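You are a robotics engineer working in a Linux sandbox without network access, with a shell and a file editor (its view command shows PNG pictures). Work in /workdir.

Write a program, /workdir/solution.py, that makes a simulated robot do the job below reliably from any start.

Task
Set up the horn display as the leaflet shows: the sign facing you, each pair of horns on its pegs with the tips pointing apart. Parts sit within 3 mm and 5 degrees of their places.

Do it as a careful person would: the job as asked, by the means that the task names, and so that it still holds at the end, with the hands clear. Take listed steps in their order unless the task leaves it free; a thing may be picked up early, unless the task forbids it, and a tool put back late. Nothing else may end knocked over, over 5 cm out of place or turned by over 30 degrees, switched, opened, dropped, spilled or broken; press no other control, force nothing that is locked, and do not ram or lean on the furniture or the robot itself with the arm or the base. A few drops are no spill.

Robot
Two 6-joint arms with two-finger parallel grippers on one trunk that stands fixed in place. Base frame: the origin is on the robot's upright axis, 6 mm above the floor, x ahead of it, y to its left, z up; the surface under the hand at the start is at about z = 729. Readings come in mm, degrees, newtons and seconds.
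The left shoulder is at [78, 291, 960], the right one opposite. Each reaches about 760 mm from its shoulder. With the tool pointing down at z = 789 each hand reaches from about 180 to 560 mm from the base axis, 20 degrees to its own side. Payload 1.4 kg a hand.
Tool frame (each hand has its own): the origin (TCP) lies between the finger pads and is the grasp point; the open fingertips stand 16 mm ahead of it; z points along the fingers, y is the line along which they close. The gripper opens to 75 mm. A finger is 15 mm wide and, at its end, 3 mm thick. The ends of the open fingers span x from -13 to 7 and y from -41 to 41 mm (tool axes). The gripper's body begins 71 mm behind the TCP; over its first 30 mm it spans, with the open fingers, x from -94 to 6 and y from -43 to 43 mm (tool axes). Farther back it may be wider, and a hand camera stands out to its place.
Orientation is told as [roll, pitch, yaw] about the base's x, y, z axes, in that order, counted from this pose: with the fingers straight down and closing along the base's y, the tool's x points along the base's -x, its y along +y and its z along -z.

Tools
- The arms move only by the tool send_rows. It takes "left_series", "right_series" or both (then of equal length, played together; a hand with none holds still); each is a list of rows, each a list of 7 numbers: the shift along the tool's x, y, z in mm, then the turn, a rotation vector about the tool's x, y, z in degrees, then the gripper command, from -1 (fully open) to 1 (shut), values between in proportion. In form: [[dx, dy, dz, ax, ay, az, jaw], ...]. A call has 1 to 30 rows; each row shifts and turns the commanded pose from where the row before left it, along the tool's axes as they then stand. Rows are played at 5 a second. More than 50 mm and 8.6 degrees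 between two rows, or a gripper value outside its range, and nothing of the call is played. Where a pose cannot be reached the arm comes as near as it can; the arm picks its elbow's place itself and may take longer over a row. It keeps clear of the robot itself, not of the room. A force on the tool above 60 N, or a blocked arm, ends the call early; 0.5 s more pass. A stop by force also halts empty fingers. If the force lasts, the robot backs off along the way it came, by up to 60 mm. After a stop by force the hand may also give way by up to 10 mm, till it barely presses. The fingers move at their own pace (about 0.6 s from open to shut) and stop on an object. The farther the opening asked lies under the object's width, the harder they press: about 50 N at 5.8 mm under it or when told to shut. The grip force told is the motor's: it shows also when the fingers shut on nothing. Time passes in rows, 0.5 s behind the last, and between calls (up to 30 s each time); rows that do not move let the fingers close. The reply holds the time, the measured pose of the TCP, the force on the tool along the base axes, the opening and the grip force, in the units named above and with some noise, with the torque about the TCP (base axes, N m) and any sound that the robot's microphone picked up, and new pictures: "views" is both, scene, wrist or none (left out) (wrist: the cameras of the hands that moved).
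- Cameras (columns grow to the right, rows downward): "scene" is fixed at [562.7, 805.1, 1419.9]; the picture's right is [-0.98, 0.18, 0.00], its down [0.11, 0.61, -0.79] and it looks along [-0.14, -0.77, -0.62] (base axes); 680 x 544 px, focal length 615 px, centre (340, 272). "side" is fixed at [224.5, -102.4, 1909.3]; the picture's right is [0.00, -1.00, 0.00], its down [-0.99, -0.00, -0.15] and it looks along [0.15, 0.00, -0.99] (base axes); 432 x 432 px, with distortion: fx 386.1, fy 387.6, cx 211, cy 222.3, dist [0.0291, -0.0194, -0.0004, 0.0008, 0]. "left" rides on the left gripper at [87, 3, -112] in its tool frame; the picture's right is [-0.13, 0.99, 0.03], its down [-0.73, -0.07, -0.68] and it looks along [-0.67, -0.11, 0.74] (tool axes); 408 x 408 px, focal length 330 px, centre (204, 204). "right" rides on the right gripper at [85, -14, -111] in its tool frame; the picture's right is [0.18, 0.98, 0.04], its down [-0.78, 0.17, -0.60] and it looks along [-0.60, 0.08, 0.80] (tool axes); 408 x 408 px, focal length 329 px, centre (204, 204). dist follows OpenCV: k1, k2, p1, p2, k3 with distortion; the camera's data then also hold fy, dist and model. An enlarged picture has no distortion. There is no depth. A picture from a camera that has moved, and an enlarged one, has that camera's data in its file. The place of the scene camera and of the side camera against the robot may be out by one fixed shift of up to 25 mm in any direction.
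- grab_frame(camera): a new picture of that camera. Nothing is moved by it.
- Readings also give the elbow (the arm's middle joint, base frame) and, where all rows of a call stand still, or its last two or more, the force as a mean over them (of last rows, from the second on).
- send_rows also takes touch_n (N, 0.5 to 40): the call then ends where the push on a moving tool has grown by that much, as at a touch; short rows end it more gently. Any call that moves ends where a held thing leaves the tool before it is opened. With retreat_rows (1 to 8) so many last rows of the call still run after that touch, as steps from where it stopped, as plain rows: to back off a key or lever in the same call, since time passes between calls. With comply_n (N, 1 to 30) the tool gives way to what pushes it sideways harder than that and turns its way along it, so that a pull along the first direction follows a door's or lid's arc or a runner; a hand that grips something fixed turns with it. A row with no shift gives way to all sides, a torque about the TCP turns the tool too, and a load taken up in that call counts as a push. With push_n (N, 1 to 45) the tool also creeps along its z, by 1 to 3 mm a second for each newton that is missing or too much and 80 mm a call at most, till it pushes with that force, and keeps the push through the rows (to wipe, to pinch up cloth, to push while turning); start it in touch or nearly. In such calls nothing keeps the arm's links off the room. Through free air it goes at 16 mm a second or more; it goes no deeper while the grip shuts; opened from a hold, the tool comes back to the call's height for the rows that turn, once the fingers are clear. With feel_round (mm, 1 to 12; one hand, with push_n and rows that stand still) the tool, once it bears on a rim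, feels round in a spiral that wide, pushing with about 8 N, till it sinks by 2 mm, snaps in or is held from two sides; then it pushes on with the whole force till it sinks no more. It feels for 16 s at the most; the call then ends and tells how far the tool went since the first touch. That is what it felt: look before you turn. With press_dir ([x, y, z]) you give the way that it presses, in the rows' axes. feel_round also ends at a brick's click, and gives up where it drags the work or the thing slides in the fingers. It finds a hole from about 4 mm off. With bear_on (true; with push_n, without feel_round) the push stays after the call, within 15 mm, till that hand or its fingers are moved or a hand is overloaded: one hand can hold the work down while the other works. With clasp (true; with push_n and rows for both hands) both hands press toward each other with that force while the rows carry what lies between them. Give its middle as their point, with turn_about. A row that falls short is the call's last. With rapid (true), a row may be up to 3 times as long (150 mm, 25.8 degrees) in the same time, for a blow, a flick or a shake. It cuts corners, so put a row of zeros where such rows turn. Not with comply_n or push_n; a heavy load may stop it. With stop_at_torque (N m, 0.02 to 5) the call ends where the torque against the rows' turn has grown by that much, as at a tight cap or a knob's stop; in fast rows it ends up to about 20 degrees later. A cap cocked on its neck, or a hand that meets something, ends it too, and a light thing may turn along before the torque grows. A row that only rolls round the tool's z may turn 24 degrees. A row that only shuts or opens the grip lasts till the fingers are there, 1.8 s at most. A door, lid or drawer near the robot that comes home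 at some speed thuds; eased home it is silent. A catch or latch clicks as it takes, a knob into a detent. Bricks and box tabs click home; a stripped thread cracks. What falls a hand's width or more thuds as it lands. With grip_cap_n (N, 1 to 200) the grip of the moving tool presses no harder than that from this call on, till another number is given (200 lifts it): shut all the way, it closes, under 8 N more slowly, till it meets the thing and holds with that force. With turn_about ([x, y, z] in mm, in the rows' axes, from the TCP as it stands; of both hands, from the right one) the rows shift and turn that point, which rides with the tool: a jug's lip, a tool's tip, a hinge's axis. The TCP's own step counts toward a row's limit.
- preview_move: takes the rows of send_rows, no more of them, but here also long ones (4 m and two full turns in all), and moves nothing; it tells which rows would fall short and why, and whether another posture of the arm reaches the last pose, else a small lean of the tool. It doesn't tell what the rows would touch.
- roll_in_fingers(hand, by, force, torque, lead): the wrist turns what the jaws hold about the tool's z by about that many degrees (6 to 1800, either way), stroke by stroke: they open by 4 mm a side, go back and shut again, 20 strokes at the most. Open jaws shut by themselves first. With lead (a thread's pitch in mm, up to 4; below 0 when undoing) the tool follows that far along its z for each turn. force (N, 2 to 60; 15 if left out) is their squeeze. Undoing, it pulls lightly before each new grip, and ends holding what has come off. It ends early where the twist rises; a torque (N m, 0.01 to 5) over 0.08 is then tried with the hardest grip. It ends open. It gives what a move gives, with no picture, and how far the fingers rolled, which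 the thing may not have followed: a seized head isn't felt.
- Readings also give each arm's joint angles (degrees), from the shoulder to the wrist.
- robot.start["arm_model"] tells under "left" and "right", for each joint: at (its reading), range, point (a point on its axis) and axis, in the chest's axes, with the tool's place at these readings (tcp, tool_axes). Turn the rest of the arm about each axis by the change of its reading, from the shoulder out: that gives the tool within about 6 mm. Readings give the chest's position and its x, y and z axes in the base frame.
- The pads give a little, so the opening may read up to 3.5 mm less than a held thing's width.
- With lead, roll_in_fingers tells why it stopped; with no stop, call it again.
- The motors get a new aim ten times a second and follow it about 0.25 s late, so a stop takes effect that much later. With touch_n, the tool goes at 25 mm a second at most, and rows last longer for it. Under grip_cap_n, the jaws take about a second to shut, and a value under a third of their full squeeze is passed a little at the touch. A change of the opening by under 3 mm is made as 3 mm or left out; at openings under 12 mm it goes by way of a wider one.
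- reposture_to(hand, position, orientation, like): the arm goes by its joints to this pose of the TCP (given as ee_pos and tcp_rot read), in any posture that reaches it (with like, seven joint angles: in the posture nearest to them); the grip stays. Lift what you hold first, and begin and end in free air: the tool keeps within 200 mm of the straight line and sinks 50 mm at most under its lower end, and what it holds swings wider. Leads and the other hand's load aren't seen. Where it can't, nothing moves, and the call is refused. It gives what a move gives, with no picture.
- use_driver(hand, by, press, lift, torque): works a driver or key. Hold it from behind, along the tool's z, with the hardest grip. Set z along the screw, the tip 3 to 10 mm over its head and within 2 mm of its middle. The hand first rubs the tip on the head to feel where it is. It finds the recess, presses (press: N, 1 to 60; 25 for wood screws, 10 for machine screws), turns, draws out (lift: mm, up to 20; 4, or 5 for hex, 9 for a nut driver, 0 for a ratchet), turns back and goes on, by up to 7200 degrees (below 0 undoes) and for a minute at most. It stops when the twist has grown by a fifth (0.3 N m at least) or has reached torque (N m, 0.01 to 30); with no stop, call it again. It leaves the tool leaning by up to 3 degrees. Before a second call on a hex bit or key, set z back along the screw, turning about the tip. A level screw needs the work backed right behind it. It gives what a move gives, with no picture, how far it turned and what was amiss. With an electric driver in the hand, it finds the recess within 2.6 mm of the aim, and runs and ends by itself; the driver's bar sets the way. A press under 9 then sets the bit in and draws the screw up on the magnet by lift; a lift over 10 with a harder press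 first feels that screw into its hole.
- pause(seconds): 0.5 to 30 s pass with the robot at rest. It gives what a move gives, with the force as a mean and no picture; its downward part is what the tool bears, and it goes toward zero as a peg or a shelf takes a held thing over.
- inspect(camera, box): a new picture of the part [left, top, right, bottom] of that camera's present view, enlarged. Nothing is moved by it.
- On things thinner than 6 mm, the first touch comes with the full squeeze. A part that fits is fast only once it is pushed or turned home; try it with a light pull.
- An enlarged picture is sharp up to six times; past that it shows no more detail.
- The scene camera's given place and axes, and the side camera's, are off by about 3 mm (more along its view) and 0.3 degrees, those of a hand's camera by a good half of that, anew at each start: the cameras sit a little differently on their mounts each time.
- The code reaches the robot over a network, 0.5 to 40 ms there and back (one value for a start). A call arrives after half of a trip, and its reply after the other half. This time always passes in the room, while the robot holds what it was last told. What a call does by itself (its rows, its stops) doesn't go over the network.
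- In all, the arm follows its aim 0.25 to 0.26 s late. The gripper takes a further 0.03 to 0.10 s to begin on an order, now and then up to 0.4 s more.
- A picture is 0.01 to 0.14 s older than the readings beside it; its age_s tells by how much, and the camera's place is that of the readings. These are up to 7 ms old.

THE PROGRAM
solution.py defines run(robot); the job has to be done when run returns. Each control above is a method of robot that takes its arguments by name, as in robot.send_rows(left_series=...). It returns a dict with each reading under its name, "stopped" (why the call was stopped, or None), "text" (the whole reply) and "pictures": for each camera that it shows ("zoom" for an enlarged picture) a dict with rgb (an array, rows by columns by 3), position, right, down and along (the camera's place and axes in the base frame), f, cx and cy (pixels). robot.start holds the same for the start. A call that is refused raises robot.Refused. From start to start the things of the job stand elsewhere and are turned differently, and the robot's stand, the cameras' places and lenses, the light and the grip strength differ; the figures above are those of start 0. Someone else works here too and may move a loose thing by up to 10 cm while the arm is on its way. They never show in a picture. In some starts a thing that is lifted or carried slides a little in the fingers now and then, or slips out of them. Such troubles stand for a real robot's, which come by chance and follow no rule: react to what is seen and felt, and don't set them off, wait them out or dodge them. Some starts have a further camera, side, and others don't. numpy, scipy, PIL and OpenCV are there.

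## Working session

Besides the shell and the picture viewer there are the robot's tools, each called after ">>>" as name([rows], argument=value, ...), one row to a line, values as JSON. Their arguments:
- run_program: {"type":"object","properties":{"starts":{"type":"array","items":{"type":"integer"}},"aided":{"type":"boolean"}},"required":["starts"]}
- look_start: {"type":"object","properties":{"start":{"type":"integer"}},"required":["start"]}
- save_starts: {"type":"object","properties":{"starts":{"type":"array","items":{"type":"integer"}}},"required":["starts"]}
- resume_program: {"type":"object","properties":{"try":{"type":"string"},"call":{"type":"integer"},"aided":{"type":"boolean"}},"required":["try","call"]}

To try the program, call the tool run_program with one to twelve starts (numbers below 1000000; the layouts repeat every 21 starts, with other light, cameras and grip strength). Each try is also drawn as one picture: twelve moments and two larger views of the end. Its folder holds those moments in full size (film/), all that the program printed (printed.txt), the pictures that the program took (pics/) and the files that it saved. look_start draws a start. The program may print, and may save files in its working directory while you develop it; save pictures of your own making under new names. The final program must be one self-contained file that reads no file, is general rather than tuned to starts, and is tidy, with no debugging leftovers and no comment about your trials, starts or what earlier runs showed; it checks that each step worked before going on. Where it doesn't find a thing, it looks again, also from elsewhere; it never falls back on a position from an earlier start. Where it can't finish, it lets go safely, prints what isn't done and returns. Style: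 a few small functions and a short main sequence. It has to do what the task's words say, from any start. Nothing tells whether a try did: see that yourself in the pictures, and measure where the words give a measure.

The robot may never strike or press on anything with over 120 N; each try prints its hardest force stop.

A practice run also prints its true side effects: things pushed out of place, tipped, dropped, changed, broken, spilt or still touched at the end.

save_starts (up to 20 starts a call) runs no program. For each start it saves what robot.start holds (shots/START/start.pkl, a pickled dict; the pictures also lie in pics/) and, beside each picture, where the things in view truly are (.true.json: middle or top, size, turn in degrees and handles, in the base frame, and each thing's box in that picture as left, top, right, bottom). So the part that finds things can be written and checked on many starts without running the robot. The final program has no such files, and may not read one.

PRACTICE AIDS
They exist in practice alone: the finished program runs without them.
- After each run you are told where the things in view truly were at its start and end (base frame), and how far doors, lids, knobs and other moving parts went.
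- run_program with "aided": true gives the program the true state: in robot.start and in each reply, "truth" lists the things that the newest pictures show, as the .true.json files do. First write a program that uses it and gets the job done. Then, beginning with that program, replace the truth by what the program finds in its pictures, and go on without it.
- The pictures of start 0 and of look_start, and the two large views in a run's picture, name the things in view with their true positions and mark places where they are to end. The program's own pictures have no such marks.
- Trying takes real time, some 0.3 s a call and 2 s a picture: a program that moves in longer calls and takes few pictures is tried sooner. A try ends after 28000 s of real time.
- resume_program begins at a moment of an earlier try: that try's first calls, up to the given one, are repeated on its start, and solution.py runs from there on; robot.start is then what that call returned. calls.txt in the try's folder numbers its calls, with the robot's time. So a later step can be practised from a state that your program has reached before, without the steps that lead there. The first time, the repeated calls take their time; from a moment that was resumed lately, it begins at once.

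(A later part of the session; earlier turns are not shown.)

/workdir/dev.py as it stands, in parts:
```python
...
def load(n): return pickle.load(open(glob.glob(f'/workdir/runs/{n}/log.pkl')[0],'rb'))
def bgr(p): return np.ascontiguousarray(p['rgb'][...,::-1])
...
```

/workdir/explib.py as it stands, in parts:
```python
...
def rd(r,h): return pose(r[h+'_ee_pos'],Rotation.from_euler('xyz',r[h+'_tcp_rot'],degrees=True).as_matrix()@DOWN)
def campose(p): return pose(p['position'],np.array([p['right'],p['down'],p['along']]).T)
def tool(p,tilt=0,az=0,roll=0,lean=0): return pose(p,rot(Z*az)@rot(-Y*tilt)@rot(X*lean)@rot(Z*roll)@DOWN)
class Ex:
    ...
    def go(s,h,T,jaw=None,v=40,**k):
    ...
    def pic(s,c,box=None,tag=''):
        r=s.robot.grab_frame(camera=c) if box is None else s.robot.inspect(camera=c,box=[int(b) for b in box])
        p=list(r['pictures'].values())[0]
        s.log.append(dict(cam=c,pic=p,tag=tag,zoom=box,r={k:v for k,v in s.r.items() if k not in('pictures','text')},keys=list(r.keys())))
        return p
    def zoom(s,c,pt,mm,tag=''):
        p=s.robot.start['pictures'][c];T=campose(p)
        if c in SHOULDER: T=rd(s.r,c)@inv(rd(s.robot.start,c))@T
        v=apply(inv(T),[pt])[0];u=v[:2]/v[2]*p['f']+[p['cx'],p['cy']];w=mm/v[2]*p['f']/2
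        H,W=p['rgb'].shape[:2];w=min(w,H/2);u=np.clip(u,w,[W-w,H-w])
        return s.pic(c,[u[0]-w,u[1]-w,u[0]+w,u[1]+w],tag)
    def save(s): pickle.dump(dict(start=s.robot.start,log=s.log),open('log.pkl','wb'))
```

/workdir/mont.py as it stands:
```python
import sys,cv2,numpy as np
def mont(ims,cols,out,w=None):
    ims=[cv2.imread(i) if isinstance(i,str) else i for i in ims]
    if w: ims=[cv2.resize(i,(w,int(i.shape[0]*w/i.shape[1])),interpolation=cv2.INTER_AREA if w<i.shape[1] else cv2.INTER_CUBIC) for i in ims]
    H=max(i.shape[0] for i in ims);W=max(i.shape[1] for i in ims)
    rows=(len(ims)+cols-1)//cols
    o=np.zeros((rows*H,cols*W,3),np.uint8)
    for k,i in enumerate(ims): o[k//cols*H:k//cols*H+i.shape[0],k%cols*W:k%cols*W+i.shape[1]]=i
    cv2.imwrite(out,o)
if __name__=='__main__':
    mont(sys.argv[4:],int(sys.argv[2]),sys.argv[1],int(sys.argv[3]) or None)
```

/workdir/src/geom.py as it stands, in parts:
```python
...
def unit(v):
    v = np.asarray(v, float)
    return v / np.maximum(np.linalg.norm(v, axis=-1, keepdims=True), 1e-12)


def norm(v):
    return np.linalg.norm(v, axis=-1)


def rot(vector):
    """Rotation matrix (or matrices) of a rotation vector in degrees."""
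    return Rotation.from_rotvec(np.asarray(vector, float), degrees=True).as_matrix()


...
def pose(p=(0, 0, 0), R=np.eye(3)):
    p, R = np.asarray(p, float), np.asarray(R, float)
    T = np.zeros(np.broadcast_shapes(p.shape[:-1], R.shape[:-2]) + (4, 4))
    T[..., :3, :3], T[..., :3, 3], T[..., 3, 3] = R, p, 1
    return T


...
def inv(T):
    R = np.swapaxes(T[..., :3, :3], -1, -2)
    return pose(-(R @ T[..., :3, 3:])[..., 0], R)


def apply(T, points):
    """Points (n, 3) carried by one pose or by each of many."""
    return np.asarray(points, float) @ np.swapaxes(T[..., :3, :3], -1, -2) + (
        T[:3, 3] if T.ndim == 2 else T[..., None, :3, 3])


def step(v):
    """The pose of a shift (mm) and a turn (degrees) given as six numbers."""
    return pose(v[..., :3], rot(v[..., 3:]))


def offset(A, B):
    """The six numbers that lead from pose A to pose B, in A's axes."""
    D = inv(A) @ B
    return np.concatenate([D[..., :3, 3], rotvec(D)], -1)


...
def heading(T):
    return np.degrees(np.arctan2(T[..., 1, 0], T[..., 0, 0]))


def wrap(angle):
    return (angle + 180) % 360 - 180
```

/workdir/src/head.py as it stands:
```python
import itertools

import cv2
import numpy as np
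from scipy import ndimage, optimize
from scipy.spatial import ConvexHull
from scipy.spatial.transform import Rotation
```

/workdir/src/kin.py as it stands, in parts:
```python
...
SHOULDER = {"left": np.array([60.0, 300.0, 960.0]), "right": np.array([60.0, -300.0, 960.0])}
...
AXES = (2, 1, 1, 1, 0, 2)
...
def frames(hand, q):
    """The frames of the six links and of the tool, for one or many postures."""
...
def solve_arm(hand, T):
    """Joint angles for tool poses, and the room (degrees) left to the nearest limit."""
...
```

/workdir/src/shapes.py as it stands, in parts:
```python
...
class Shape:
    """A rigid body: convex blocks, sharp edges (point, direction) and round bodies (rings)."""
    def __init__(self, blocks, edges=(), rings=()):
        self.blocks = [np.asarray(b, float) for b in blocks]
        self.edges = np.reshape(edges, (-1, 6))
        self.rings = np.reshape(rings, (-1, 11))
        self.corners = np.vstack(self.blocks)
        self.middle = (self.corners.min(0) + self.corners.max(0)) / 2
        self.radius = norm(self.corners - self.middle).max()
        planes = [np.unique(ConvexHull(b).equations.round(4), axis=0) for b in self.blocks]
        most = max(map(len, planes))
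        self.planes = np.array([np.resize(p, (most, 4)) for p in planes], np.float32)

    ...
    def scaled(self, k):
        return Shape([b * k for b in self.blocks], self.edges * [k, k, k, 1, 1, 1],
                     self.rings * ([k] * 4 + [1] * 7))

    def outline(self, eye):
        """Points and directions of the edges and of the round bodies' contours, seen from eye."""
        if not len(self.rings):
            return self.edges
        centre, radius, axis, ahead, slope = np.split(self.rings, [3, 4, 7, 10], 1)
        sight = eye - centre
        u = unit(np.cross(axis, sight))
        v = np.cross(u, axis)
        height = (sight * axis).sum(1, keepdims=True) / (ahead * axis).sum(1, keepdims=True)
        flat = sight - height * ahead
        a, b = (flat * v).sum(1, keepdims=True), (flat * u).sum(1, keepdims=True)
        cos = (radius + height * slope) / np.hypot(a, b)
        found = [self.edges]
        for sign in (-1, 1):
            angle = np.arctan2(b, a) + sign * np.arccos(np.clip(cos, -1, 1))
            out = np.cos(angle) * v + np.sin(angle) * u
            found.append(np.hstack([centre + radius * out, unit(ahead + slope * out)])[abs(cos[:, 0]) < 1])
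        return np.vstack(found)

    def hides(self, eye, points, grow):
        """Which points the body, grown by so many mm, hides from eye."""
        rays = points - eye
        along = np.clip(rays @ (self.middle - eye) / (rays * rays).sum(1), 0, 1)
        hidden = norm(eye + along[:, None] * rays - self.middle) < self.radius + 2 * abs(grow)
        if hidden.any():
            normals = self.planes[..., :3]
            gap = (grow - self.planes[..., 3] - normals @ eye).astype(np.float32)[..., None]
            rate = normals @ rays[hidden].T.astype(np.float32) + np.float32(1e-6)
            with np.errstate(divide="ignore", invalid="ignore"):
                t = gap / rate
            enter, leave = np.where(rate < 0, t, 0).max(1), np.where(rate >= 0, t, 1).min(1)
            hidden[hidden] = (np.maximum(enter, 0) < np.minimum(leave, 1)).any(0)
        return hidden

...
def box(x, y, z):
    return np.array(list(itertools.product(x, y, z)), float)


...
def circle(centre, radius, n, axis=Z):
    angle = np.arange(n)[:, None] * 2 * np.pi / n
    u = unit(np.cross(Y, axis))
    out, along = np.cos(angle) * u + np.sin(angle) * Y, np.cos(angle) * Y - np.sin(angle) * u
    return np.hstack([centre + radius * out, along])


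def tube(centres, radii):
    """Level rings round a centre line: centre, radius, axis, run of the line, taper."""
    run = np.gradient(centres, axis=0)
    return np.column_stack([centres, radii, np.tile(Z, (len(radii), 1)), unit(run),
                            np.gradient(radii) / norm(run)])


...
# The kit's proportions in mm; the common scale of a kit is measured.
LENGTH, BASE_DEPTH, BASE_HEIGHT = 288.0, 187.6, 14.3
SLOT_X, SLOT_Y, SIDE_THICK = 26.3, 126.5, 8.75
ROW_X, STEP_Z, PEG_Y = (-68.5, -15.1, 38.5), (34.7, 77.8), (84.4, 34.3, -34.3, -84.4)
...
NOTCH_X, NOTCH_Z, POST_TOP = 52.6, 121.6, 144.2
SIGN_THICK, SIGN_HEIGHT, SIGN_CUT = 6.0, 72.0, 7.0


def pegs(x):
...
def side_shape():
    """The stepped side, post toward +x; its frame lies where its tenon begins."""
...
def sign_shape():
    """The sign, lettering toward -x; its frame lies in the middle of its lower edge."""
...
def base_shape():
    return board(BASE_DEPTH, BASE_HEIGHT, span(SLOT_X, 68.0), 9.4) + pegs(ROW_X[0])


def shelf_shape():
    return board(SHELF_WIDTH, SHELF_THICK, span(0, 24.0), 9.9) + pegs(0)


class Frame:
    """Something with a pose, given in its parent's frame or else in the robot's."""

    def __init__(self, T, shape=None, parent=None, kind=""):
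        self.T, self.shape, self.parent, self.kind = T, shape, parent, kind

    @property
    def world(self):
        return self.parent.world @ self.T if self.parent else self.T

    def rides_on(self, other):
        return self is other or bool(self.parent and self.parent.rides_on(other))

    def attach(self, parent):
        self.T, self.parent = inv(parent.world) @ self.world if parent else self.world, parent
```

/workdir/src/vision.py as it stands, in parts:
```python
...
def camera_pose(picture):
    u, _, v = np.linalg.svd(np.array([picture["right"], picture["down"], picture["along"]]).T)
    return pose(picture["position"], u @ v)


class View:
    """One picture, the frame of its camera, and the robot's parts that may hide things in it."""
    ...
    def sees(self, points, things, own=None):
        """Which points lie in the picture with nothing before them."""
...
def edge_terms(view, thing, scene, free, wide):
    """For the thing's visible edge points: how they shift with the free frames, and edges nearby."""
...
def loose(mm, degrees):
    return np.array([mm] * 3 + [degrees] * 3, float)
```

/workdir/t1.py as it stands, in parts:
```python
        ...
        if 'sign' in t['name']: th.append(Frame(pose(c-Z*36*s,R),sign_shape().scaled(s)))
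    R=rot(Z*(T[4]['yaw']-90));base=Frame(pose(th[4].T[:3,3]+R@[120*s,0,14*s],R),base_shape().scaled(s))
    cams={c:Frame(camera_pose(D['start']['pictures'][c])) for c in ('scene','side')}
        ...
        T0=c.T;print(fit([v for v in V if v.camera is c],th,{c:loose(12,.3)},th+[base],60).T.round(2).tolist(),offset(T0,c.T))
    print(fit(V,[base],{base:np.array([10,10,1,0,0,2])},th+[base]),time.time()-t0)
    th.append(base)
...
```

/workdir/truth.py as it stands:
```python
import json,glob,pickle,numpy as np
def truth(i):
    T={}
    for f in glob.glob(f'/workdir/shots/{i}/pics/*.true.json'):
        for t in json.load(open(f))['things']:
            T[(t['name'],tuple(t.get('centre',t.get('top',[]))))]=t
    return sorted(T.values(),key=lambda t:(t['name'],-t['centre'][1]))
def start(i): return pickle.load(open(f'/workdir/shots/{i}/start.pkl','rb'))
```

View /workdir/tmp/m.jpg

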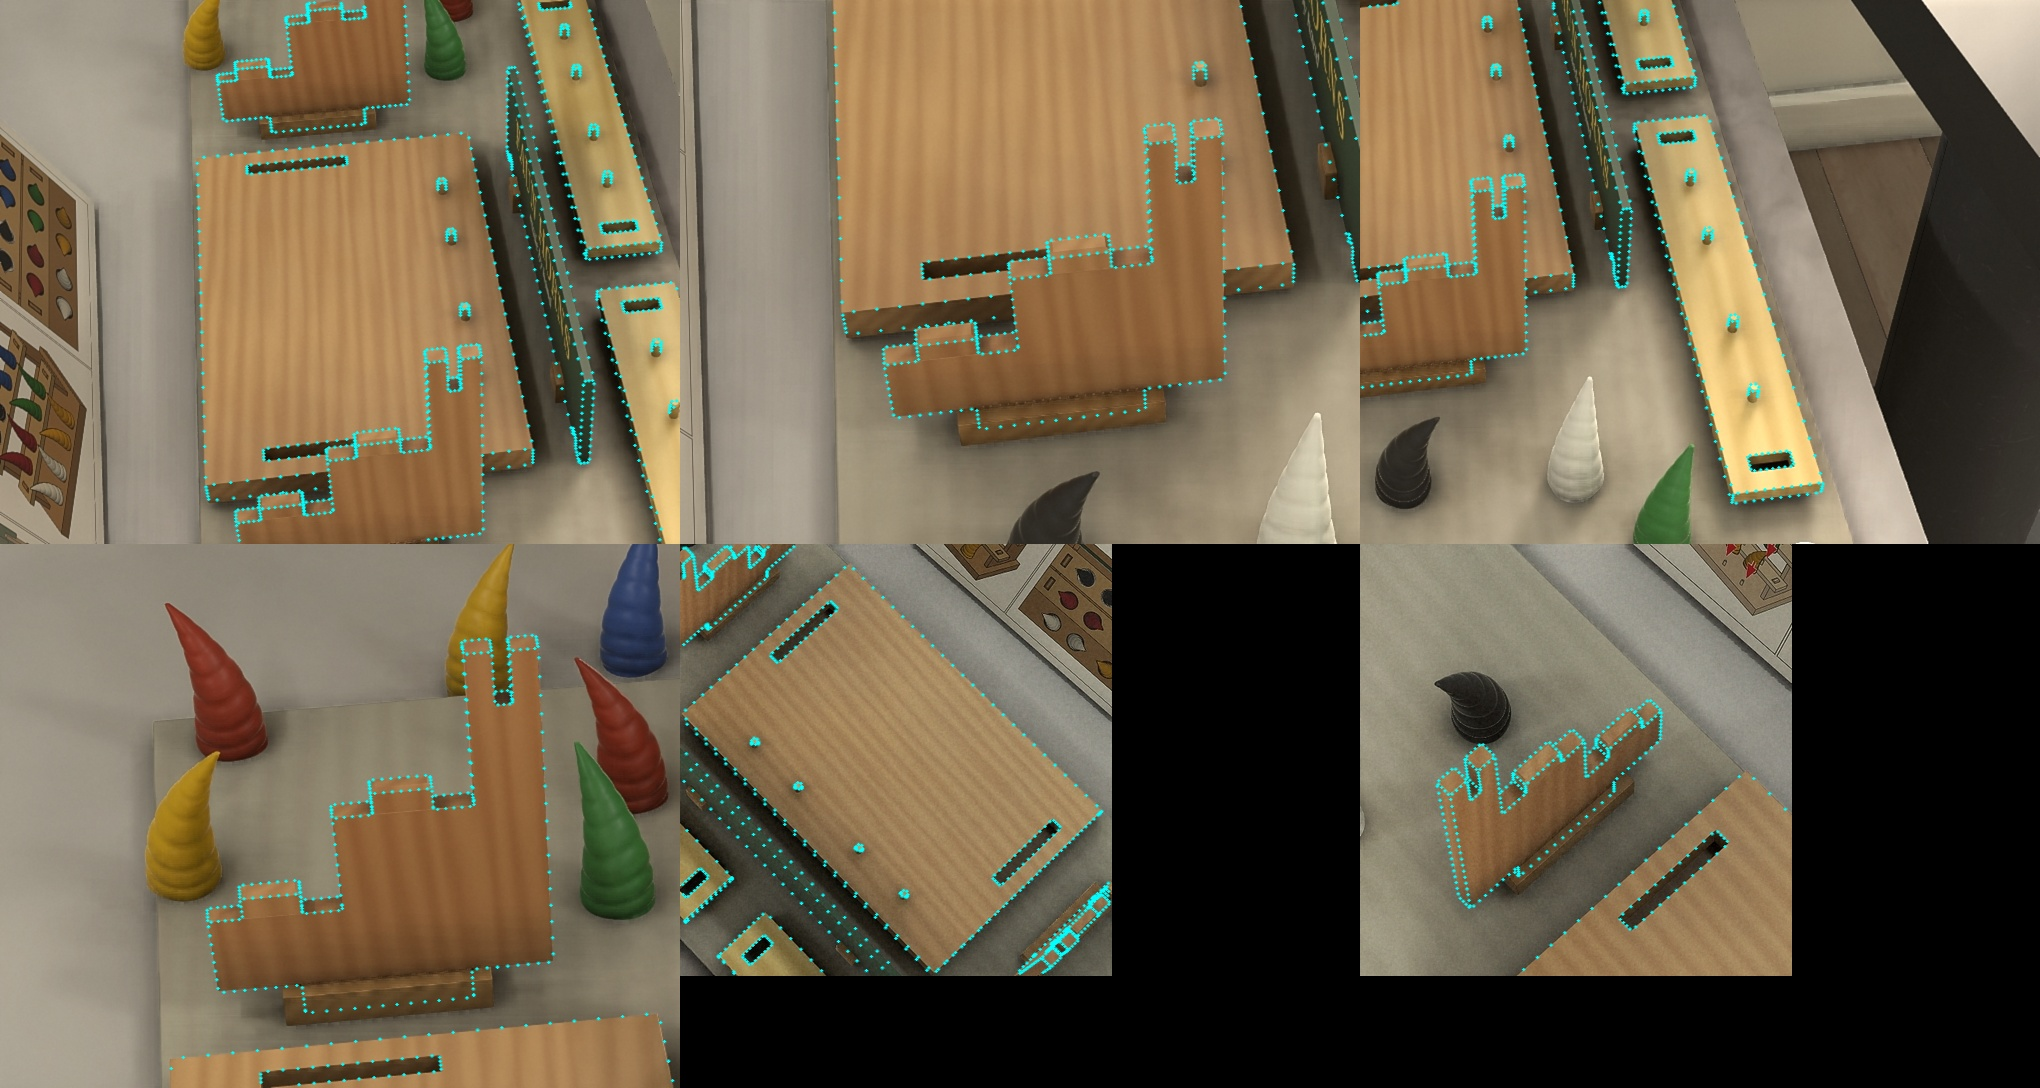

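```bash
cd /workdir; sed -i 's/187.6, 14.3/187.6, 19.5/' src/shapes.py; sed -i 's/14\*s\],R)/19.5*s],R)/; s/np.array(\[10,10,1,0,0,2\])},th+\[base\])/np.array([15,15,1,0,0,2])},th+[base],200)/' t1.py; export OMP_NUM_THREADS=1; python3 t1.py | grep -v -e ^left -e ^right | cut -c1-170 | awk 'NR%5==4||NR%5==0'
cat > t2.py <<'E'
from dev import *
np.set_printoptions(precision=2,suppress=True,linewidth=220)
def gravity(h,q):
    F=frames(h,q);m=[0,1.47,.98,.47,.4,.9];c=np.array([[0,0,0],[0,0,132],[121,0,54],[30,0,-55],[0,0,-5],[0,0,-85.]])
    P=[apply(F[j],c[j][None])[:,0] for j in range(6)]
    return np.stack([sum((np.cross(P[k]-F[j][:,:3,3],-Z*m[k]*9.81e-3)*F[j][:,:3,AXES[j]]).sum(1) for k in range(j,6)) for j in range(6)],1)
for run in sys.argv[1:]:
  out=pickle.load(open(f'tmp/{run}.pkl','rb'))
  for h in SHOULDER:
    o=[x for x in out if x[0]==h and x[4]>.42];T0=np.array([x[2] for x in o]);q=solve_arm(h,T0)[0];T=np.array([x[3] for x in o]);g=gravity(h,q)
    for name,n,f in (('off',6,lambda x:frames(h,q+x)[-1]),('off+tool',12,lambda x:frames(h,q+x[:6])[-1]@step(x[6:12])),('off+tool+g',16,lambda x:frames(h,q+x[:6]+g*np.r_[0,x[12:16],0])[-1]@step(x[6:12])),
        ('+base',22,lambda x:pose(SHOULDER[h])@step(x[16:22])@pose(-SHOULDER[h])@frames(h,q+x[:6]+g*np.r_[0,x[12:16],0])[-1]@step(x[6:12]))):
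        r=optimize.least_squares(lambda x:np.r_[(offset(f(x),T)*[1,1,1,4,4,4]).ravel(),x*.1],np.zeros(n),loss='soft_l1')
        print(run[4:],h,name,np.sqrt((offset(f(r.x),T)**2).mean(0)),r.x if n==16 else '')
E
python3 t2.py 006_start4 006_start10 006_start3
```

```text
[[0.54, 0.67, 0.59, 0.67, 0.57, 0.74], [1572.0, 853.0, 1573.0, 1008.0, 843.0, 1353.0]] [475.  -62.  767.2] -9.13553542210168 1.017780065536499
4.8926215171813965 [0.33, 0.48, 0.51, 0.51, 0.52, 0.52]
[[0.48, 0.58, 0.55, 0.66, 0.77, 0.65], [1206.0, 831.0, 1184.0, 661.0, 802.0, 1367.0]] [589.8  60.5 775. ] 10.75127125422143 0.8694186210632324
4.578359365463257 [0.26, 0.34, 0.39, 0.42, 0.42, 0.45]
[[0.66, 0.6, 0.6, 0.57, 0.67, 0.7], [1079.0, 966.0, 1468.0, 874.0, 911.0, 1177.0]] [ 452.9 -118.8  768.5] -7.841217287945202 1.0039656162261963
4.813217878341675 [0.43, 0.51, 0.51, 0.52, 0.53, 0.54]
start4 left off [1.41 2.56 1.4  0.17 0.18 0.18] 
start4 left off+tool [1.25 0.89 0.88 0.15 0.16 0.15] 
start4 left off+tool+g [1.14 0.75 0.84 0.15 0.17 0.14] [ 0.79  1.56 -3.64  3.16 -0.16 -1.3  -2.65 -0.67  5.53 -0.21 -0.33  1.83 -0.01  0.27  0.2  -0.4 ]
start4 left +base [0.36 0.58 0.4  0.07 0.07 0.12] 
start4 right off [3.58 1.6  1.6  0.24 0.22 0.12] 
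start4 right off+tool [1.31 1.   1.72 0.24 0.16 0.11] 
start4 right off+tool+g [1.05 0.84 0.93 0.2  0.21 0.12] [ 0.96 -1.78  3.04 -2.83 -1.94 -1.96 -3.62  0.47 -0.68 -0.14 -0.2   1.58  0.1  -0.14 -0.    0.12]
start4 right +base [0.48 0.55 0.44 0.1  0.12 0.1 ] 
start10 left off [1.69 2.68 1.85 0.29 0.12 0.11] 
start10 left off+tool [1.09 1.97 1.11 0.25 0.12 0.1 ] 
start10 left off+tool+g [0.95 1.79 0.9  0.24 0.13 0.09] [-0.67  1.36 -6.52  3.37  2.36  0.04 -2.3  -1.31  3.46 -0.14 -0.2   0.97 -0.02  0.62 -0.17  0.49]
start10 left +base [0.55 0.74 0.6  0.11 0.11 0.1 ] 
start10 right off [4.81 2.34 1.81 0.24 0.13 0.18] 
start10 right off+tool [1.62 1.22 1.54 0.14 0.09 0.17] 
start10 right off+tool+g [1.48 0.99 1.12 0.16 0.1  0.2 ] [-1.36  2.62 -9.03  4.63  1.53  0.84 -3.66 -1.63  3.56 -0.24 -0.13  0.39 -0.04  0.98 -0.84  0.1 ]
start10 right +base [0.63 0.56 0.39 0.1  0.08 0.11] 
start3 left off [1.76 1.23 1.39 0.18 0.16 0.18] 
start3 left off+tool [1.59 1.22 1.32 0.13 0.13 0.17] 
start3 left off+tool+g [1.25 1.14 1.14 0.12 0.16 0.16] [-0.11  2.24 -7.96  3.49  1.81 -2.5  -0.96  1.45  0.64 -0.31 -0.02  1.33 -0.02  0.86 -0.49  0.09]
start3 left +base [0.51 0.78 1.16 0.09 0.06 0.11] 
start3 right off [2.88 1.25 1.03 0.21 0.12 0.12] 
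start3 right off+tool [0.95 0.97 0.54 0.15 0.09 0.12] 
start3 right off+tool+g [0.83 0.94 0.51 0.15 0.09 0.13] [-0.76  0.63 -1.62  1.24  0.24 -1.15 -2.73  0.41  3.31  0.18  0.13  0.83 -0.    0.15  0.06 -0.28]
start3 right +base [0.51 0.4  0.39 0.11 0.05 0.11] 
```

```bash
cd /workdir
cat > exp3.py <<'E'
def run(robot):
    e=Ex(robot);rng=np.random.default_rng(0)
    T=robot.start['truth'];sg=[t for t in T if 'sign' in t['name']][0]
    B=np.array(sg['centre'])+rot(Z*(sg['yaw']-90))@[115,0,-10]
    park={'left':tool([120,560,1080],0,70),'right':tool([120,-560,1080],0,-70)}
    for h in park: e.go(h,park[h])
    e.pic('scene');e.pic('side')
    for c in ('scene','side'):
        e.zoom(c,B,330,'base')
        for t in T[:5]: e.zoom(c,t['centre'],200 if 'side' in t['name'] else 320,t['name'])
    e.zoom('side',B+[250,0,120],560,'leaflet')
    for i,t in enumerate(T[5:]): e.zoom('scene',t['centre'],130,'horn%d'%(i+5))
    def looks(h,B,n,dist,zs=(950,1050)):
        M=inv(rd(robot.start,h))@campose(robot.start['pictures'][h]);P=[]
        for k in range(100000):
            p=np.array([rng.uniform(200,650),B[1]+rng.uniform(-300,300),rng.uniform(*zs)])
            if norm(p-B)>dist: continue
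            W=tool(p,rng.uniform(-25,35),np.degrees(np.arctan2(*(p-SHOULDER[h])[1::-1])),rng.uniform(-110,110),rng.uniform(-30,30))
            v=apply(inv(W@M),[B])[0]
            if abs(v[0]/v[2])<.1 and -.35<v[1]/v[2]<-.15 and solve_arm(h,W)[1]>8: P.append(W)
            if len(P)==n: break
        while P:
            i=np.argmin([norm(offset(e.C[h],w)*[1,1,1,4,4,4]) for w in P]);e.go(h,P.pop(i));e.r=robot.pause(seconds=.5);yield
    for h in park:
        for _ in looks(h,B,10,400):
            e.pic(h,tag='cal');e.pic(h,[130,30,280,180],tag='calz')
        for _ in looks(h,B+[200,0,80],2,300): e.pic(h,tag='leaf');e.pic(h,[100,20,310,230],tag='leafz')
        for t in T:
            if t['tilt']>50 and (t['centre'][1]>0)==(h=='left'):
                for _ in looks(h,np.array(t['centre']),3,250,(900,950)): e.pic(h,tag='ly');e.pic(h,[130,50,280,200],tag='lyz')
        if h=='left':
            p=np.array([330,330,1000.]);d=unit(robot.start['pictures']['scene']['position']-p);z=unit(-Z+d*d[2]);R=np.array([np.cross(d,z),d,z]).T
            for j,roll in ((-1,0),(-1,-90),(0,-90),(1,-90),(1,0),(1,70),(-1,70)):
                if e.go(h,pose(p,R@rot(Z*roll)),j):
                    e.r=robot.pause(seconds=1);e.pic(h,tag='jaw');e.zoom('scene',apply(e.C[h],[[-15,0,-70]])[0],230,'jaw')
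        e.go(h,park[h],-1)
    e.save()
E
cat src/head.py src/geom.py src/kin.py explib.py exp3.py > solution.py
```

```text
(no output)
```

>>> run_program(starts=[0,18], aided=true)

```text
start 0: the program ran to its end; ended at 113 s after 174 calls; force stops 0; side effects: none; picture: runs/007_start0/film.png
truly, at the start (base frame, mm): stepped side middle [581.0, 58.0, 823.0], turned 83.0 degrees; peg shelf middle [382.0, 53.0, 759.0], turned -97.0 degrees; stepped side middle [529.0, -338.0, 823.0], turned 83.0 degrees; peg shelf middle [338.0, -283.0, 759.0], turned 83.0 degrees; stall sign middle [418.0, -123.0, 778.0], turned 83.0 degrees; black stall horn middle [613.0, 270.0, 774.0], turned 154.0 degrees; black stall horn middle [479.0, 203.0, 774.0], turned -156.0 degrees; red stall horn middle [625.0, 124.0, 774.0], turned -162.0 degrees; red stall horn middle [467.0, -536.0, 774.0], turned -13.0 degrees; gold stall horn middle [508.0, 369.0, 741.0], turned -162.0 degrees; gold stall horn middle [571.0, 123.0, 774.0], turned -146.0 degrees; green stall horn middle [532.0, -513.0, 774.0], turned 92.0 degrees; green stall horn middle [415.0, -316.0, 774.0], turned -17.0 degrees; white stall horn middle [358.0, -515.0, 774.0], turned 61.0 degrees; white stall horn middle [663.0, -549.0, 745.0], turned -96.0 degrees; blue stall horn middle [678.0, 232.0, 774.0], turned 124.0 degrees
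truly, at the end (base frame, mm): stepped side middle [581.0, 58.0, 823.0], turned 83.0 degrees; peg shelf middle [382.0, 53.0, 759.0], turned -97.0 degrees; stepped side middle [529.0, -338.0, 823.0], turned 83.0 degrees; peg shelf middle [338.0, -283.0, 759.0], turned 83.0 degrees; stall sign middle [418.0, -123.0, 778.0], turned 83.0 degrees; black stall horn middle [613.0, 270.0, 774.0], turned 154.0 degrees; black stall horn middle [479.0, 203.0, 774.0], turned -156.0 degrees; red stall horn middle [625.0, 124.0, 774.0], turned -162.0 degrees; red stall horn middle [467.0, -536.0, 774.0], turned -13.0 degrees; gold stall horn middle [508.0, 369.0, 741.0], turned -162.0 degrees; gold stall horn middle [571.0, 123.0, 774.0], turned -146.0 degrees; green stall horn middle [532.0, -513.0, 774.0], turned 92.0 degrees; green stall horn middle [415.0, -316.0, 774.0], turned -17.0 degrees; white stall horn middle [358.0, -515.0, 774.0], turned 61.0 degrees; white stall horn middle [663.0, -549.0, 745.0], turned -96.0 degrees; blue stall horn middle [678.0, 232.0, 774.0], turned 124.0 degrees
unreachable [ 120.  560. 1080.] [ 76.   13.2 -23.7  10.4  -0.   -6. ]
unreachable [ 120. -560. 1080.] [-76.   13.2 -23.7  10.4  -0.    6. ]
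unreachable [ 120.  560. 1080.] [ 76.   13.2 -23.7  10.4  -0.   -6. ]
unreachable [ 120. -560. 1080.] [-76.   13.2 -23.7  10.4  -0.    6. ]

start 18: the program ran to its end; ended at 88 s after 150 calls; force stops 0; side effects: none; picture: runs/007_start18/film.png
truly, at the start (base frame, mm): stepped side middle [518.0, 206.0, 827.0], turned 93.0 degrees; peg shelf middle [329.0, 187.0, 766.0], turned 92.0 degrees; stepped side middle [531.0, -160.0, 827.0], turned 92.0 degrees; peg shelf middle [328.0, -138.0, 766.0], turned 92.0 degrees; stall sign middle [391.0, 26.0, 784.0], turned 92.0 degrees; black stall horn middle [408.0, 324.0, 780.0], turned -107.0 degrees; black stall horn middle [513.0, -244.0, 780.0], turned 37.0 degrees; gold stall horn middle [335.0, 405.0, 780.0], turned -39.0 degrees; gold stall horn middle [419.0, -368.0, 780.0], turned -170.0 degrees; blue stall horn middle [565.0, 405.0, 780.0], turned 17.0 degrees; blue stall horn middle [439.0, -313.0, 780.0], turned -84.0 degrees; green stall horn middle [571.0, 301.0, 780.0], turned 63.0 degrees; green stall horn middle [517.0, 406.0, 780.0], turned 51.0 degrees; white stall horn middle [399.0, -169.0, 780.0], turned 73.0 degrees; white stall horn middle [547.0, -354.0, 780.0], turned -3.0 degrees; red stall horn middle [608.0, -237.0, 780.0], turned -3.0 degrees
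truly, at the end (base frame, mm): stepped side middle [518.0, 206.0, 827.0], turned 93.0 degrees; peg shelf middle [329.0, 187.0, 766.0], turned 92.0 degrees; stepped side middle [531.0, -160.0, 827.0], turned 92.0 degrees; peg shelf middle [328.0, -138.0, 766.0], turned 92.0 degrees; stall sign middle [391.0, 26.0, 784.0], turned 92.0 degrees; black stall horn middle [408.0, 324.0, 780.0], turned -107.0 degrees; black stall horn middle [513.0, -244.0, 780.0], turned 37.0 degrees; gold stall horn middle [335.0, 405.0, 780.0], turned -39.0 degrees; gold stall horn middle [419.0, -368.0, 780.0], turned -170.0 degrees; blue stall horn middle [565.0, 405.0, 780.0], turned 17.0 degrees; blue stall horn middle [439.0, -313.0, 780.0], turned -84.0 degrees; green stall horn middle [571.0, 301.0, 780.0], turned 63.0 degrees; green stall horn middle [517.0, 406.0, 780.0], turned 51.0 degrees; white stall horn middle [399.0, -169.0, 780.0], turned 73.0 degrees; white stall horn middle [547.0, -354.0, 780.0], turned -3.0 degrees; red stall horn middle [608.0, -237.0, 780.0], turned -3.0 degrees
unreachable [ 120.  560. 1080.] [ 76.   13.2 -23.7  10.4  -0.   -6. ]
unreachable [ 120. -560. 1080.] [-76.   13.2 -23.7  10.4  -0.    6. ]
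unreachable [ 120.  560. 1080.] [ 76.   13.2 -23.7  10.4  -0.   -6. ]
unreachable [ 120. -560. 1080.] [-76.   13.2 -23.7  10.4  -0.    6. ]
```

```bash
cd /workdir; python3 -c "
from dev import *
L=load('007_start0')['log']
mont([bgr(l['pic']) for l in L if l['tag'] in('lyz','leafz','leaflet')]+[bgr(l['pic']) for l in L if l['tag']=='calz'][::5],5,'tmp/m.jpg',400)
"
```

```text
(no output)
```

View /workdir/tmp/m.jpg

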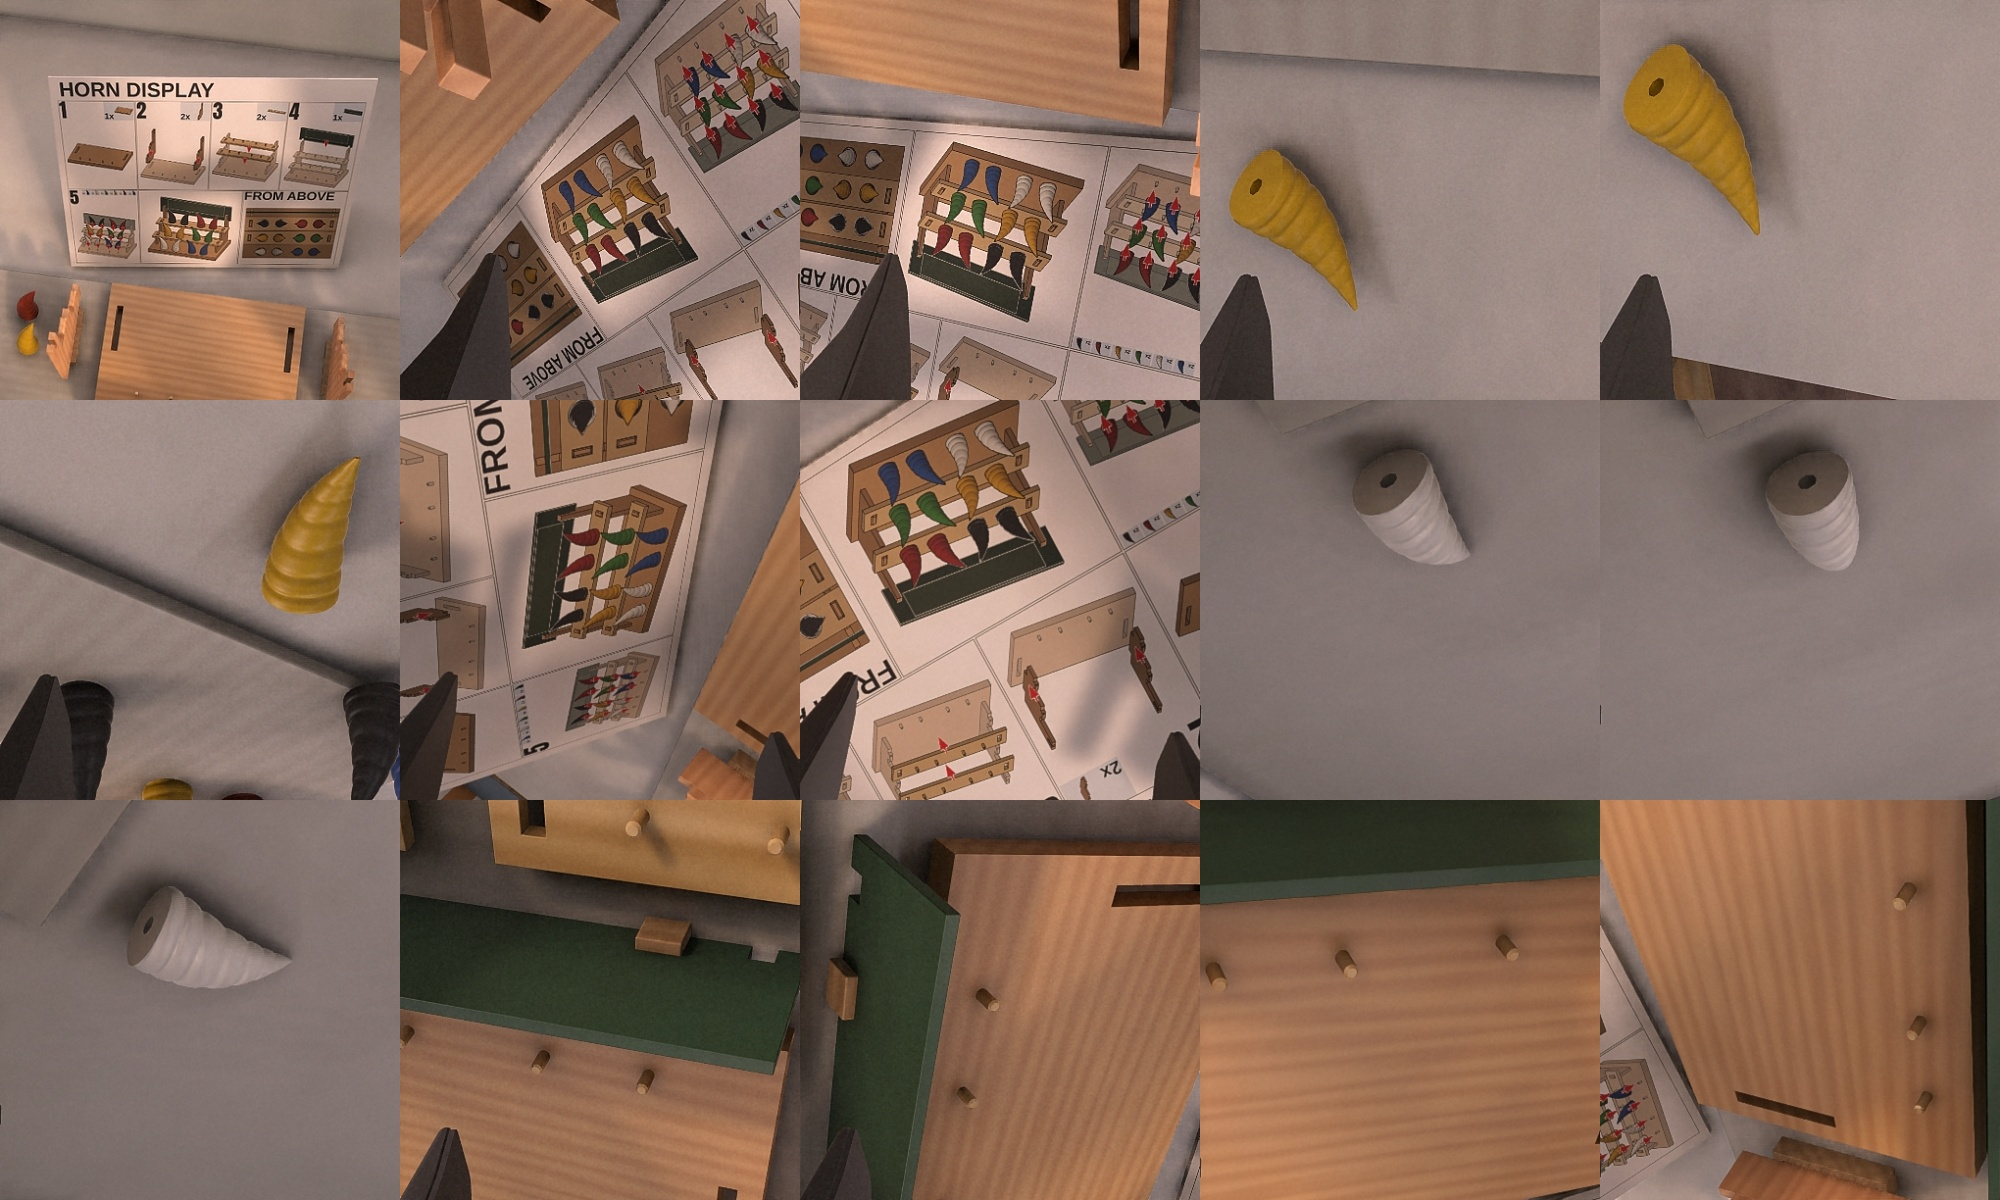

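```bash
cd /workdir; python3 - <<'E'
import re
s=open('src/shapes.py').read()
a=s.index("        centre, radius, axis, ahead, slope");b=s.index("    def hides")
s=s[:a]+'''        centre, radius, axis, slope = np.split(self.rings, [3, 4, 7], 1)
        sight = eye - centre
        u = unit(np.cross(axis, sight))
        v = np.cross(u, axis)
        cos = (radius + (sight * axis).sum(1, keepdims=True) * slope) / (sight * v).sum(1, keepdims=True)
        found = [self.edges]
        for sign in (-1, 1):
            out = cos * v + sign * np.sqrt(np.maximum(1 - cos * cos, 0)) * u
            found.append(np.hstack([centre + radius * out, unit(axis + slope * out)])[abs(cos[:, 0]) < 1])
        return np.vstack(found)

'''+s[b:]
s=s.replace("(-1, 11)","(-1, 8)").replace("[1] * 7","[1] * 4")
s=s.replace('''    """Level rings round a centre line: centre, radius, axis, run of the line, taper."""''','''    """Rings round a centre line: centre, radius, axis, taper."""''')
s=s.replace('''radii, np.tile(Z, (len(radii), 1)), unit(run),
                            np.gradient''','''radii, unit(run), np.gradient''')
s=s.replace('''class Frame:''','''def horn_line(t):
    """Centres and radii of the horn, from its foot (0) to its tip (1), which leans toward +x."""
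    centres = np.column_stack([HORN_LEAN * t ** 2, 0 * t, HORN_HEIGHT * t])
    return centres, np.polyval(HORN_GIRTH, t)


def horn_shape():
    rings = tube(*horn_line(np.linspace(0, 1, 37)))
    rings[0, 4:7] = Z
    hoops = [circle(r[:3], 0.96 * r[3] - 0.2, 10, r[4:7])[:, :3] for r in rings[::6]]
    tip = [*(rings[-1, :3] + 0.3 * rings[-1, 4:7]), *Y]
    return Shape([np.vstack(pair) for pair in zip(hoops, hoops[1:])],
                 np.vstack([circle(np.zeros(3), rings[0, 3], 40), tip]), rings[1:])


class Frame:''')
s=s.replace("6.0, 72.0, 7.0\n","6.0, 72.0, 7.0\nHORN_HEIGHT, HORN_LEAN, HORN_GIRTH = 65.0, 22.8, (-8.0, -6.5, 15.2)\n")
open('src/shapes.py','w').write(s)
E
cat > t3.py <<'E'
from dev import *
np.set_printoptions(precision=2,suppress=True,linewidth=220)
FING=Shape([np.vstack([box((-9,7),(g*37.5,g*41),(16,)),box((-70,12),(g*37.5,g*65),(-60,))]) for g in(1,-1)]+[box((-94,10),(-60,60),(-100,-60))])
def world(run):
    D=load(run);L=D['log'];T=D['start']['truth'];s=T[4]['size'][0]/288;th=[];hs=[]
    for t in T:
        c=np.array(t['centre']);R=rot(Z*(t['yaw']+90))
        if 'side' in t['name']: th.append(Frame(pose(c-Z*65*s,R),side_shape().scaled(s),kind='side'))
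        if 'shelf' in t['name']: th.append(Frame(pose(c,R),shelf_shape().scaled(s),kind='shelf'))
        if 'sign' in t['name']: th.append(Frame(pose(c-Z*36*s,R),sign_shape().scaled(s),kind='sign'))
        if 'horn' in t['name'] and not t['tilt']: hs.append(Frame(pose(c-R@[3.9*s,0,32.6*s],R),horn_shape().scaled(s),kind='horn'))
    R=rot(Z*(T[4]['yaw']-90));base=Frame(pose(th[4].T[:3,3]+R@[120*s,0,19.5*s],R),base_shape().scaled(s),kind='base')
    cams={c:Frame(camera_pose(D['start']['pictures'][c])) for c in ('scene','side')}
    V=[View(l['pic'],cams[l['cam']]) for l in L[2:14]]
    for c in cams.values(): fit([v for v in V if v.camera is c],th,{c:loose(12,.3)},th+[base],60)
    fit(V,[base],{base:np.array([15,15,1,0,0,2])},th+[base],200);th.append(base);sc=th+hs
    fit(V,th,{**{t:loose(.4,.4) for t in th},**{c:loose(2,.2) for c in cams.values()}},sc,1)
    for l in L:
        if l['cam'] in cams: l['v']=View(l['pic'],cams[l['cam']])
        if l['tag'][:4]=='horn': V.append(l['v'])
    tls=[]
    for l in L:
        if l['tag'] not in('cal','calz','leaf','leafz'): continue
        h=l['cam']
        if l['tag'][-1]!='z':
            tl=Frame(rd(l['r'],h));cam=Frame(inv(rd(D['start'],h))@camera_pose(D['start']['pictures'][h]),parent=tl)
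            v=View(l['pic'],cam,[Frame(np.eye(4),FING,tl)])
            fit([v],th,{tl:loose(5,2.5)},sc,100);r=fit([v],th,{tl:loose(3,1)},sc,10);ok=(r[:,0]*r[:,1]).sum()/r[:,1].sum()>.47
            if ok: tls.append(tl)
        else: v=View(l['pic'],cam,[Frame(np.eye(4),FING,tl)])
        l['v']=v
        if ok: V.append(v)
    for t in hs: fit(V,[t],{t:np.array([1,1,.3,0,0,3])},sc,5)
    for i in range(2):
        for t in tls+list(cams.values()): fit([v for v in V if v.camera.rides_on(t)],sc,{t:loose(1,.3)},sc,1)
        for t in sc: fit(V,[t],{t:np.array([1,1,1,.0,.0,1])*.5},sc,1)
    return D,V,sc,s
if __name__=='__main__':
  rec={}
  for run in ('007_start0','007_start18','006_start4'):
    D,V,sc,s=world(run)
    print(run,[ (t.kind[:3],round(t.T[2,3],1)) for t in sc[:9]].__repr__().replace('np.float64',''),np.array([wrap(heading(t.T)-90-u['yaw']) for t,u in zip(sc[6:],[u for u in D['start']['truth'][5:] if not u['tilt']])]))
    for v in V:
        for t in sc:
            W=t.world;loc=t.shape.outline(apply(inv(W),v.eye));P=apply(W,loc[:,:3]);seen=v.sees(P,sc,t)&(norm(np.cross(unit(P-v.eye),loc[:,3:]@W[:3,:3].T))>.2)
            e=edge_terms(v,t,sc,{t:loose(1,0)},1)
            if e is None: continue
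            J,pl,st,no=e;k=norm(J);m=st*np.exp(-.5*(pl/(k[:,None]*1.0))**2);b=m.argmax(1);i=np.arange(len(b));ok=(m[i,b]>.25)&(k>1.3)
            rec.setdefault(t.kind,[]).append(np.column_stack([np.nonzero(seen)[0],loc[seen,:3]/s,J[:,:3]/k[:,None],pl[i,b]/k/s,k])[ok])
  rec={k:np.vstack(v) for k,v in rec.items()};pickle.dump(rec,open('tmp/rec.pkl','wb'))
  def sol(A,b):
    w=np.ones(len(b))
    for i in range(8): x=np.linalg.solve((A.T*w)@A+.3*np.eye(A.shape[1]),(A.T*w)@b);w=1/(1+((A@x-b)/.25)**2)
    return x
  for k,sh in (('base',base_shape()),('shelf',shelf_shape()),('side',side_shape()),('sign',sign_shape())):
    E_=sh.edges;R=rec[k];Rr=R[R[:,0]<len(E_)-(24 if len(sh.rings) else 0)];d=E_[Rr[:,0].astype(int)]
    keys=sorted({(a,round(p[a],1)) for p in d for a in range(3) if abs(p[3+a])<.5});A=np.array([(abs(d[:,3+a])<.5)*(d[:,a].round(1)==c)*Rr[:,4+a] for a,c in keys]).T
    x=sol(A,Rr[:,7]);print(k,' '.join('%s%.1f:%+.2f'%('xyz'[a],c,e) for (a,c),e in zip(keys,x)))
    if len(sh.rings):
        for y in PEG_Y:
            c=[ROW_X[0]*(k=='base'),y];Q=R[(R[:,0]>=len(E_)-24)&(abs(R[:,2]-y)<5)];top=Q[:,0]<len(E_)
            print('  peg',y,sol(np.column_stack([Q[:,4:6],Q[:,6]*top,(unit(Q[:,1:3]-c)*Q[:,4:6]).sum(1)*~top,(unit(Q[:,1:3]-c)*Q[:,4:6]).sum(1)*top]),Q[:,7]),len(Q))
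  R=rec['horn'];C=horn_shape().rings;Q=R[R[:,0]<40];print('rim',sol(np.column_stack([Q[:,4:7],(unit(Q[:,1:3])*Q[:,4:6]).sum(1)]),Q[:,7]))
  R=R[R[:,0]>40];idx=abs(((R[:,None,1:4]-C[:,:3])*C[:,4:7]).sum(2)).argmin(1)
  for i in range(0,36,3):
    m=(idx>=i)&(idx<i+3);Q=R[m];n=np.cross(Y,C[i+1,4:7]);print(C[i+1,:4],sol(np.column_stack([Q[:,4:7]@n,Q[:,5],(unit(Q[:,1:4]-C[idx[m],:3])*Q[:,4:7]).sum(1)]),Q[:,7]),len(Q))
E
export OMP_NUM_THREADS=1; time python3 t3.py
```

```text
007_start0 [('sid', (756.0)), ('she', (758.4)), ('sid', (755.7)), ('she', (758.2)), ('sig', (741.3)), ('bas', (761.0)), ('hor', (741.9)), ('hor', (741.9)), ('hor', (741.7))] [ 1.43 -0.86 -1.64 -0.94  0.35 -1.46  1.26 -0.51  1.78]
007_start18 [('sid', (762.3)), ('she', (765.1)), ('sid', (762.7)), ('she', (765.2)), ('sig', (749.0)), ('bas', (767.5)), ('hor', (749.6)), ('hor', (748.1)), ('hor', (749.3))] [ 1.06  3.12  0.09  0.78 -1.03  6.69 -2.97 -5.24  4.49 -1.61 -0.97]
006_start4 [('sid', (762.5)), ('she', (764.7)), ('sid', (762.3)), ('she', (764.5)), ('sig', (748.8)), ('bas', (767.2)), ('hor', (749.2)), ('hor', (749.7)), ('hor', (738.5))] [-0.65  0.66  2.25  3.68  1.64 -0.98 -0.29 -0.62  0.39  1.13 -0.55]
base x-93.8:-0.03 x-7.7:-0.16 x60.3:-0.21 x93.8:+0.45 y-144.0:-0.08 y-131.2:-0.09 y-121.8:-0.24 y121.8:+0.15 y131.2:+0.12 y144.0:+0.06 z-19.5:+2.35 z0.0:-0.14
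  peg 84.4 [-0.19  0.09  0.25  0.08 -0.07] 381
  peg 34.3 [-0.2   0.15  0.15  0.05 -0.09] 558
  peg -34.3 [-0.27 -0.31  0.32  0.06 -0.03] 516
  peg -84.4 [-0.2  -0.2   0.2   0.05 -0.04] 372
shelf x-25.0:+0.03 x-12.0:-0.01 x12.0:+0.02 x25.0:-0.07 y-144.0:+0.01 y-131.4:-0.05 y-121.6:-0.45 y121.6:+0.55 y131.4:+0.05 y144.0:+0.02 z-10.0:+1.48 z0.0:-0.18
  peg 84.4 [-0.08  0.19 -0.    0.07 -0.23] 295
  peg 34.3 [-0.02  0.37  0.06  0.05 -0.25] 270
  peg -34.3 [-0.03 -0.07  0.23  0.02 -0.13] 309
  peg -84.4 [-0.04 -0.03  0.27  0.03 -0.09] 353
side x-66.3:+0.05 x-52.9:-0.06 x-33.6:+0.00 x-29.9:+0.04 x-14.5:+0.00 x0.7:+0.05 x23.7:+0.15 x33.6:-0.22 x39.1:+0.16 x49.4:-0.05 x55.8:+0.11 x66.3:-0.28 y-4.4:+0.11 y4.4:-0.10 z-14.2:-0.22 z0.0:+0.46 z34.7:-0.15 z44.3:-0.59 z77.8:+0.09 z87.4:-0.41 z121.6:-0.30 z144.2:+0.13
sign x-3.0:+0.19 x3.0:-0.21 y-144.0:+0.10 y-131.4:-0.89 y-121.6:+0.13 y121.6:-0.14 y131.4:+0.73 y144.0:-0.10 z0.0:+0.15 z7.0:+2.15 z72.0:-0.16
rim [ 0.36 -0.04  0.01  0.28]
[ 0.07  0.    3.61 14.81] [0.45 0.34 0.25] 443
[ 0.44  0.    9.03 14.14] [0.18 0.16 0.44] 395
[ 1.13  0.   14.44 13.36] [0.1  0.15 0.42] 423
[ 2.13  0.   19.86 12.47] [-0.11  0.07  0.57] 377
[ 3.45  0.   25.28 11.46] [-0.17  0.01  0.32] 397
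[ 5.08  0.   30.69 10.35] [-0.42 -0.04  0.34] 388
[ 7.04  0.   36.11  9.12] [-0.22  0.    0.23] 414
[ 9.31  0.   41.53  7.78] [-0.44  0.03  0.23] 422
[11.89  0.   46.94  6.33] [-0.24  0.    0.09] 429
[14.8   0.   52.36  4.77] [-0.11 -0.02  0.03] 462
[18.01  0.   57.78  3.1 ] [ 0.13 -0.    0.07] 472
[21.55  0.   63.19  1.32] [ 0.42 -0.05  0.1 ] 484/workdir/t3.py:28: RuntimeWarning: invalid value encountered in scalar divide
  fit([v],th,{tl:loose(5,2.5)},sc,100);r=fit([v],th,{tl:loose(3,1)},sc,10);ok=(r[:,0]*r[:,1]).sum()/r[:,1].sum()>.47

real	0m46.394s
user	0m46.007s
sys	0m0.352s
```

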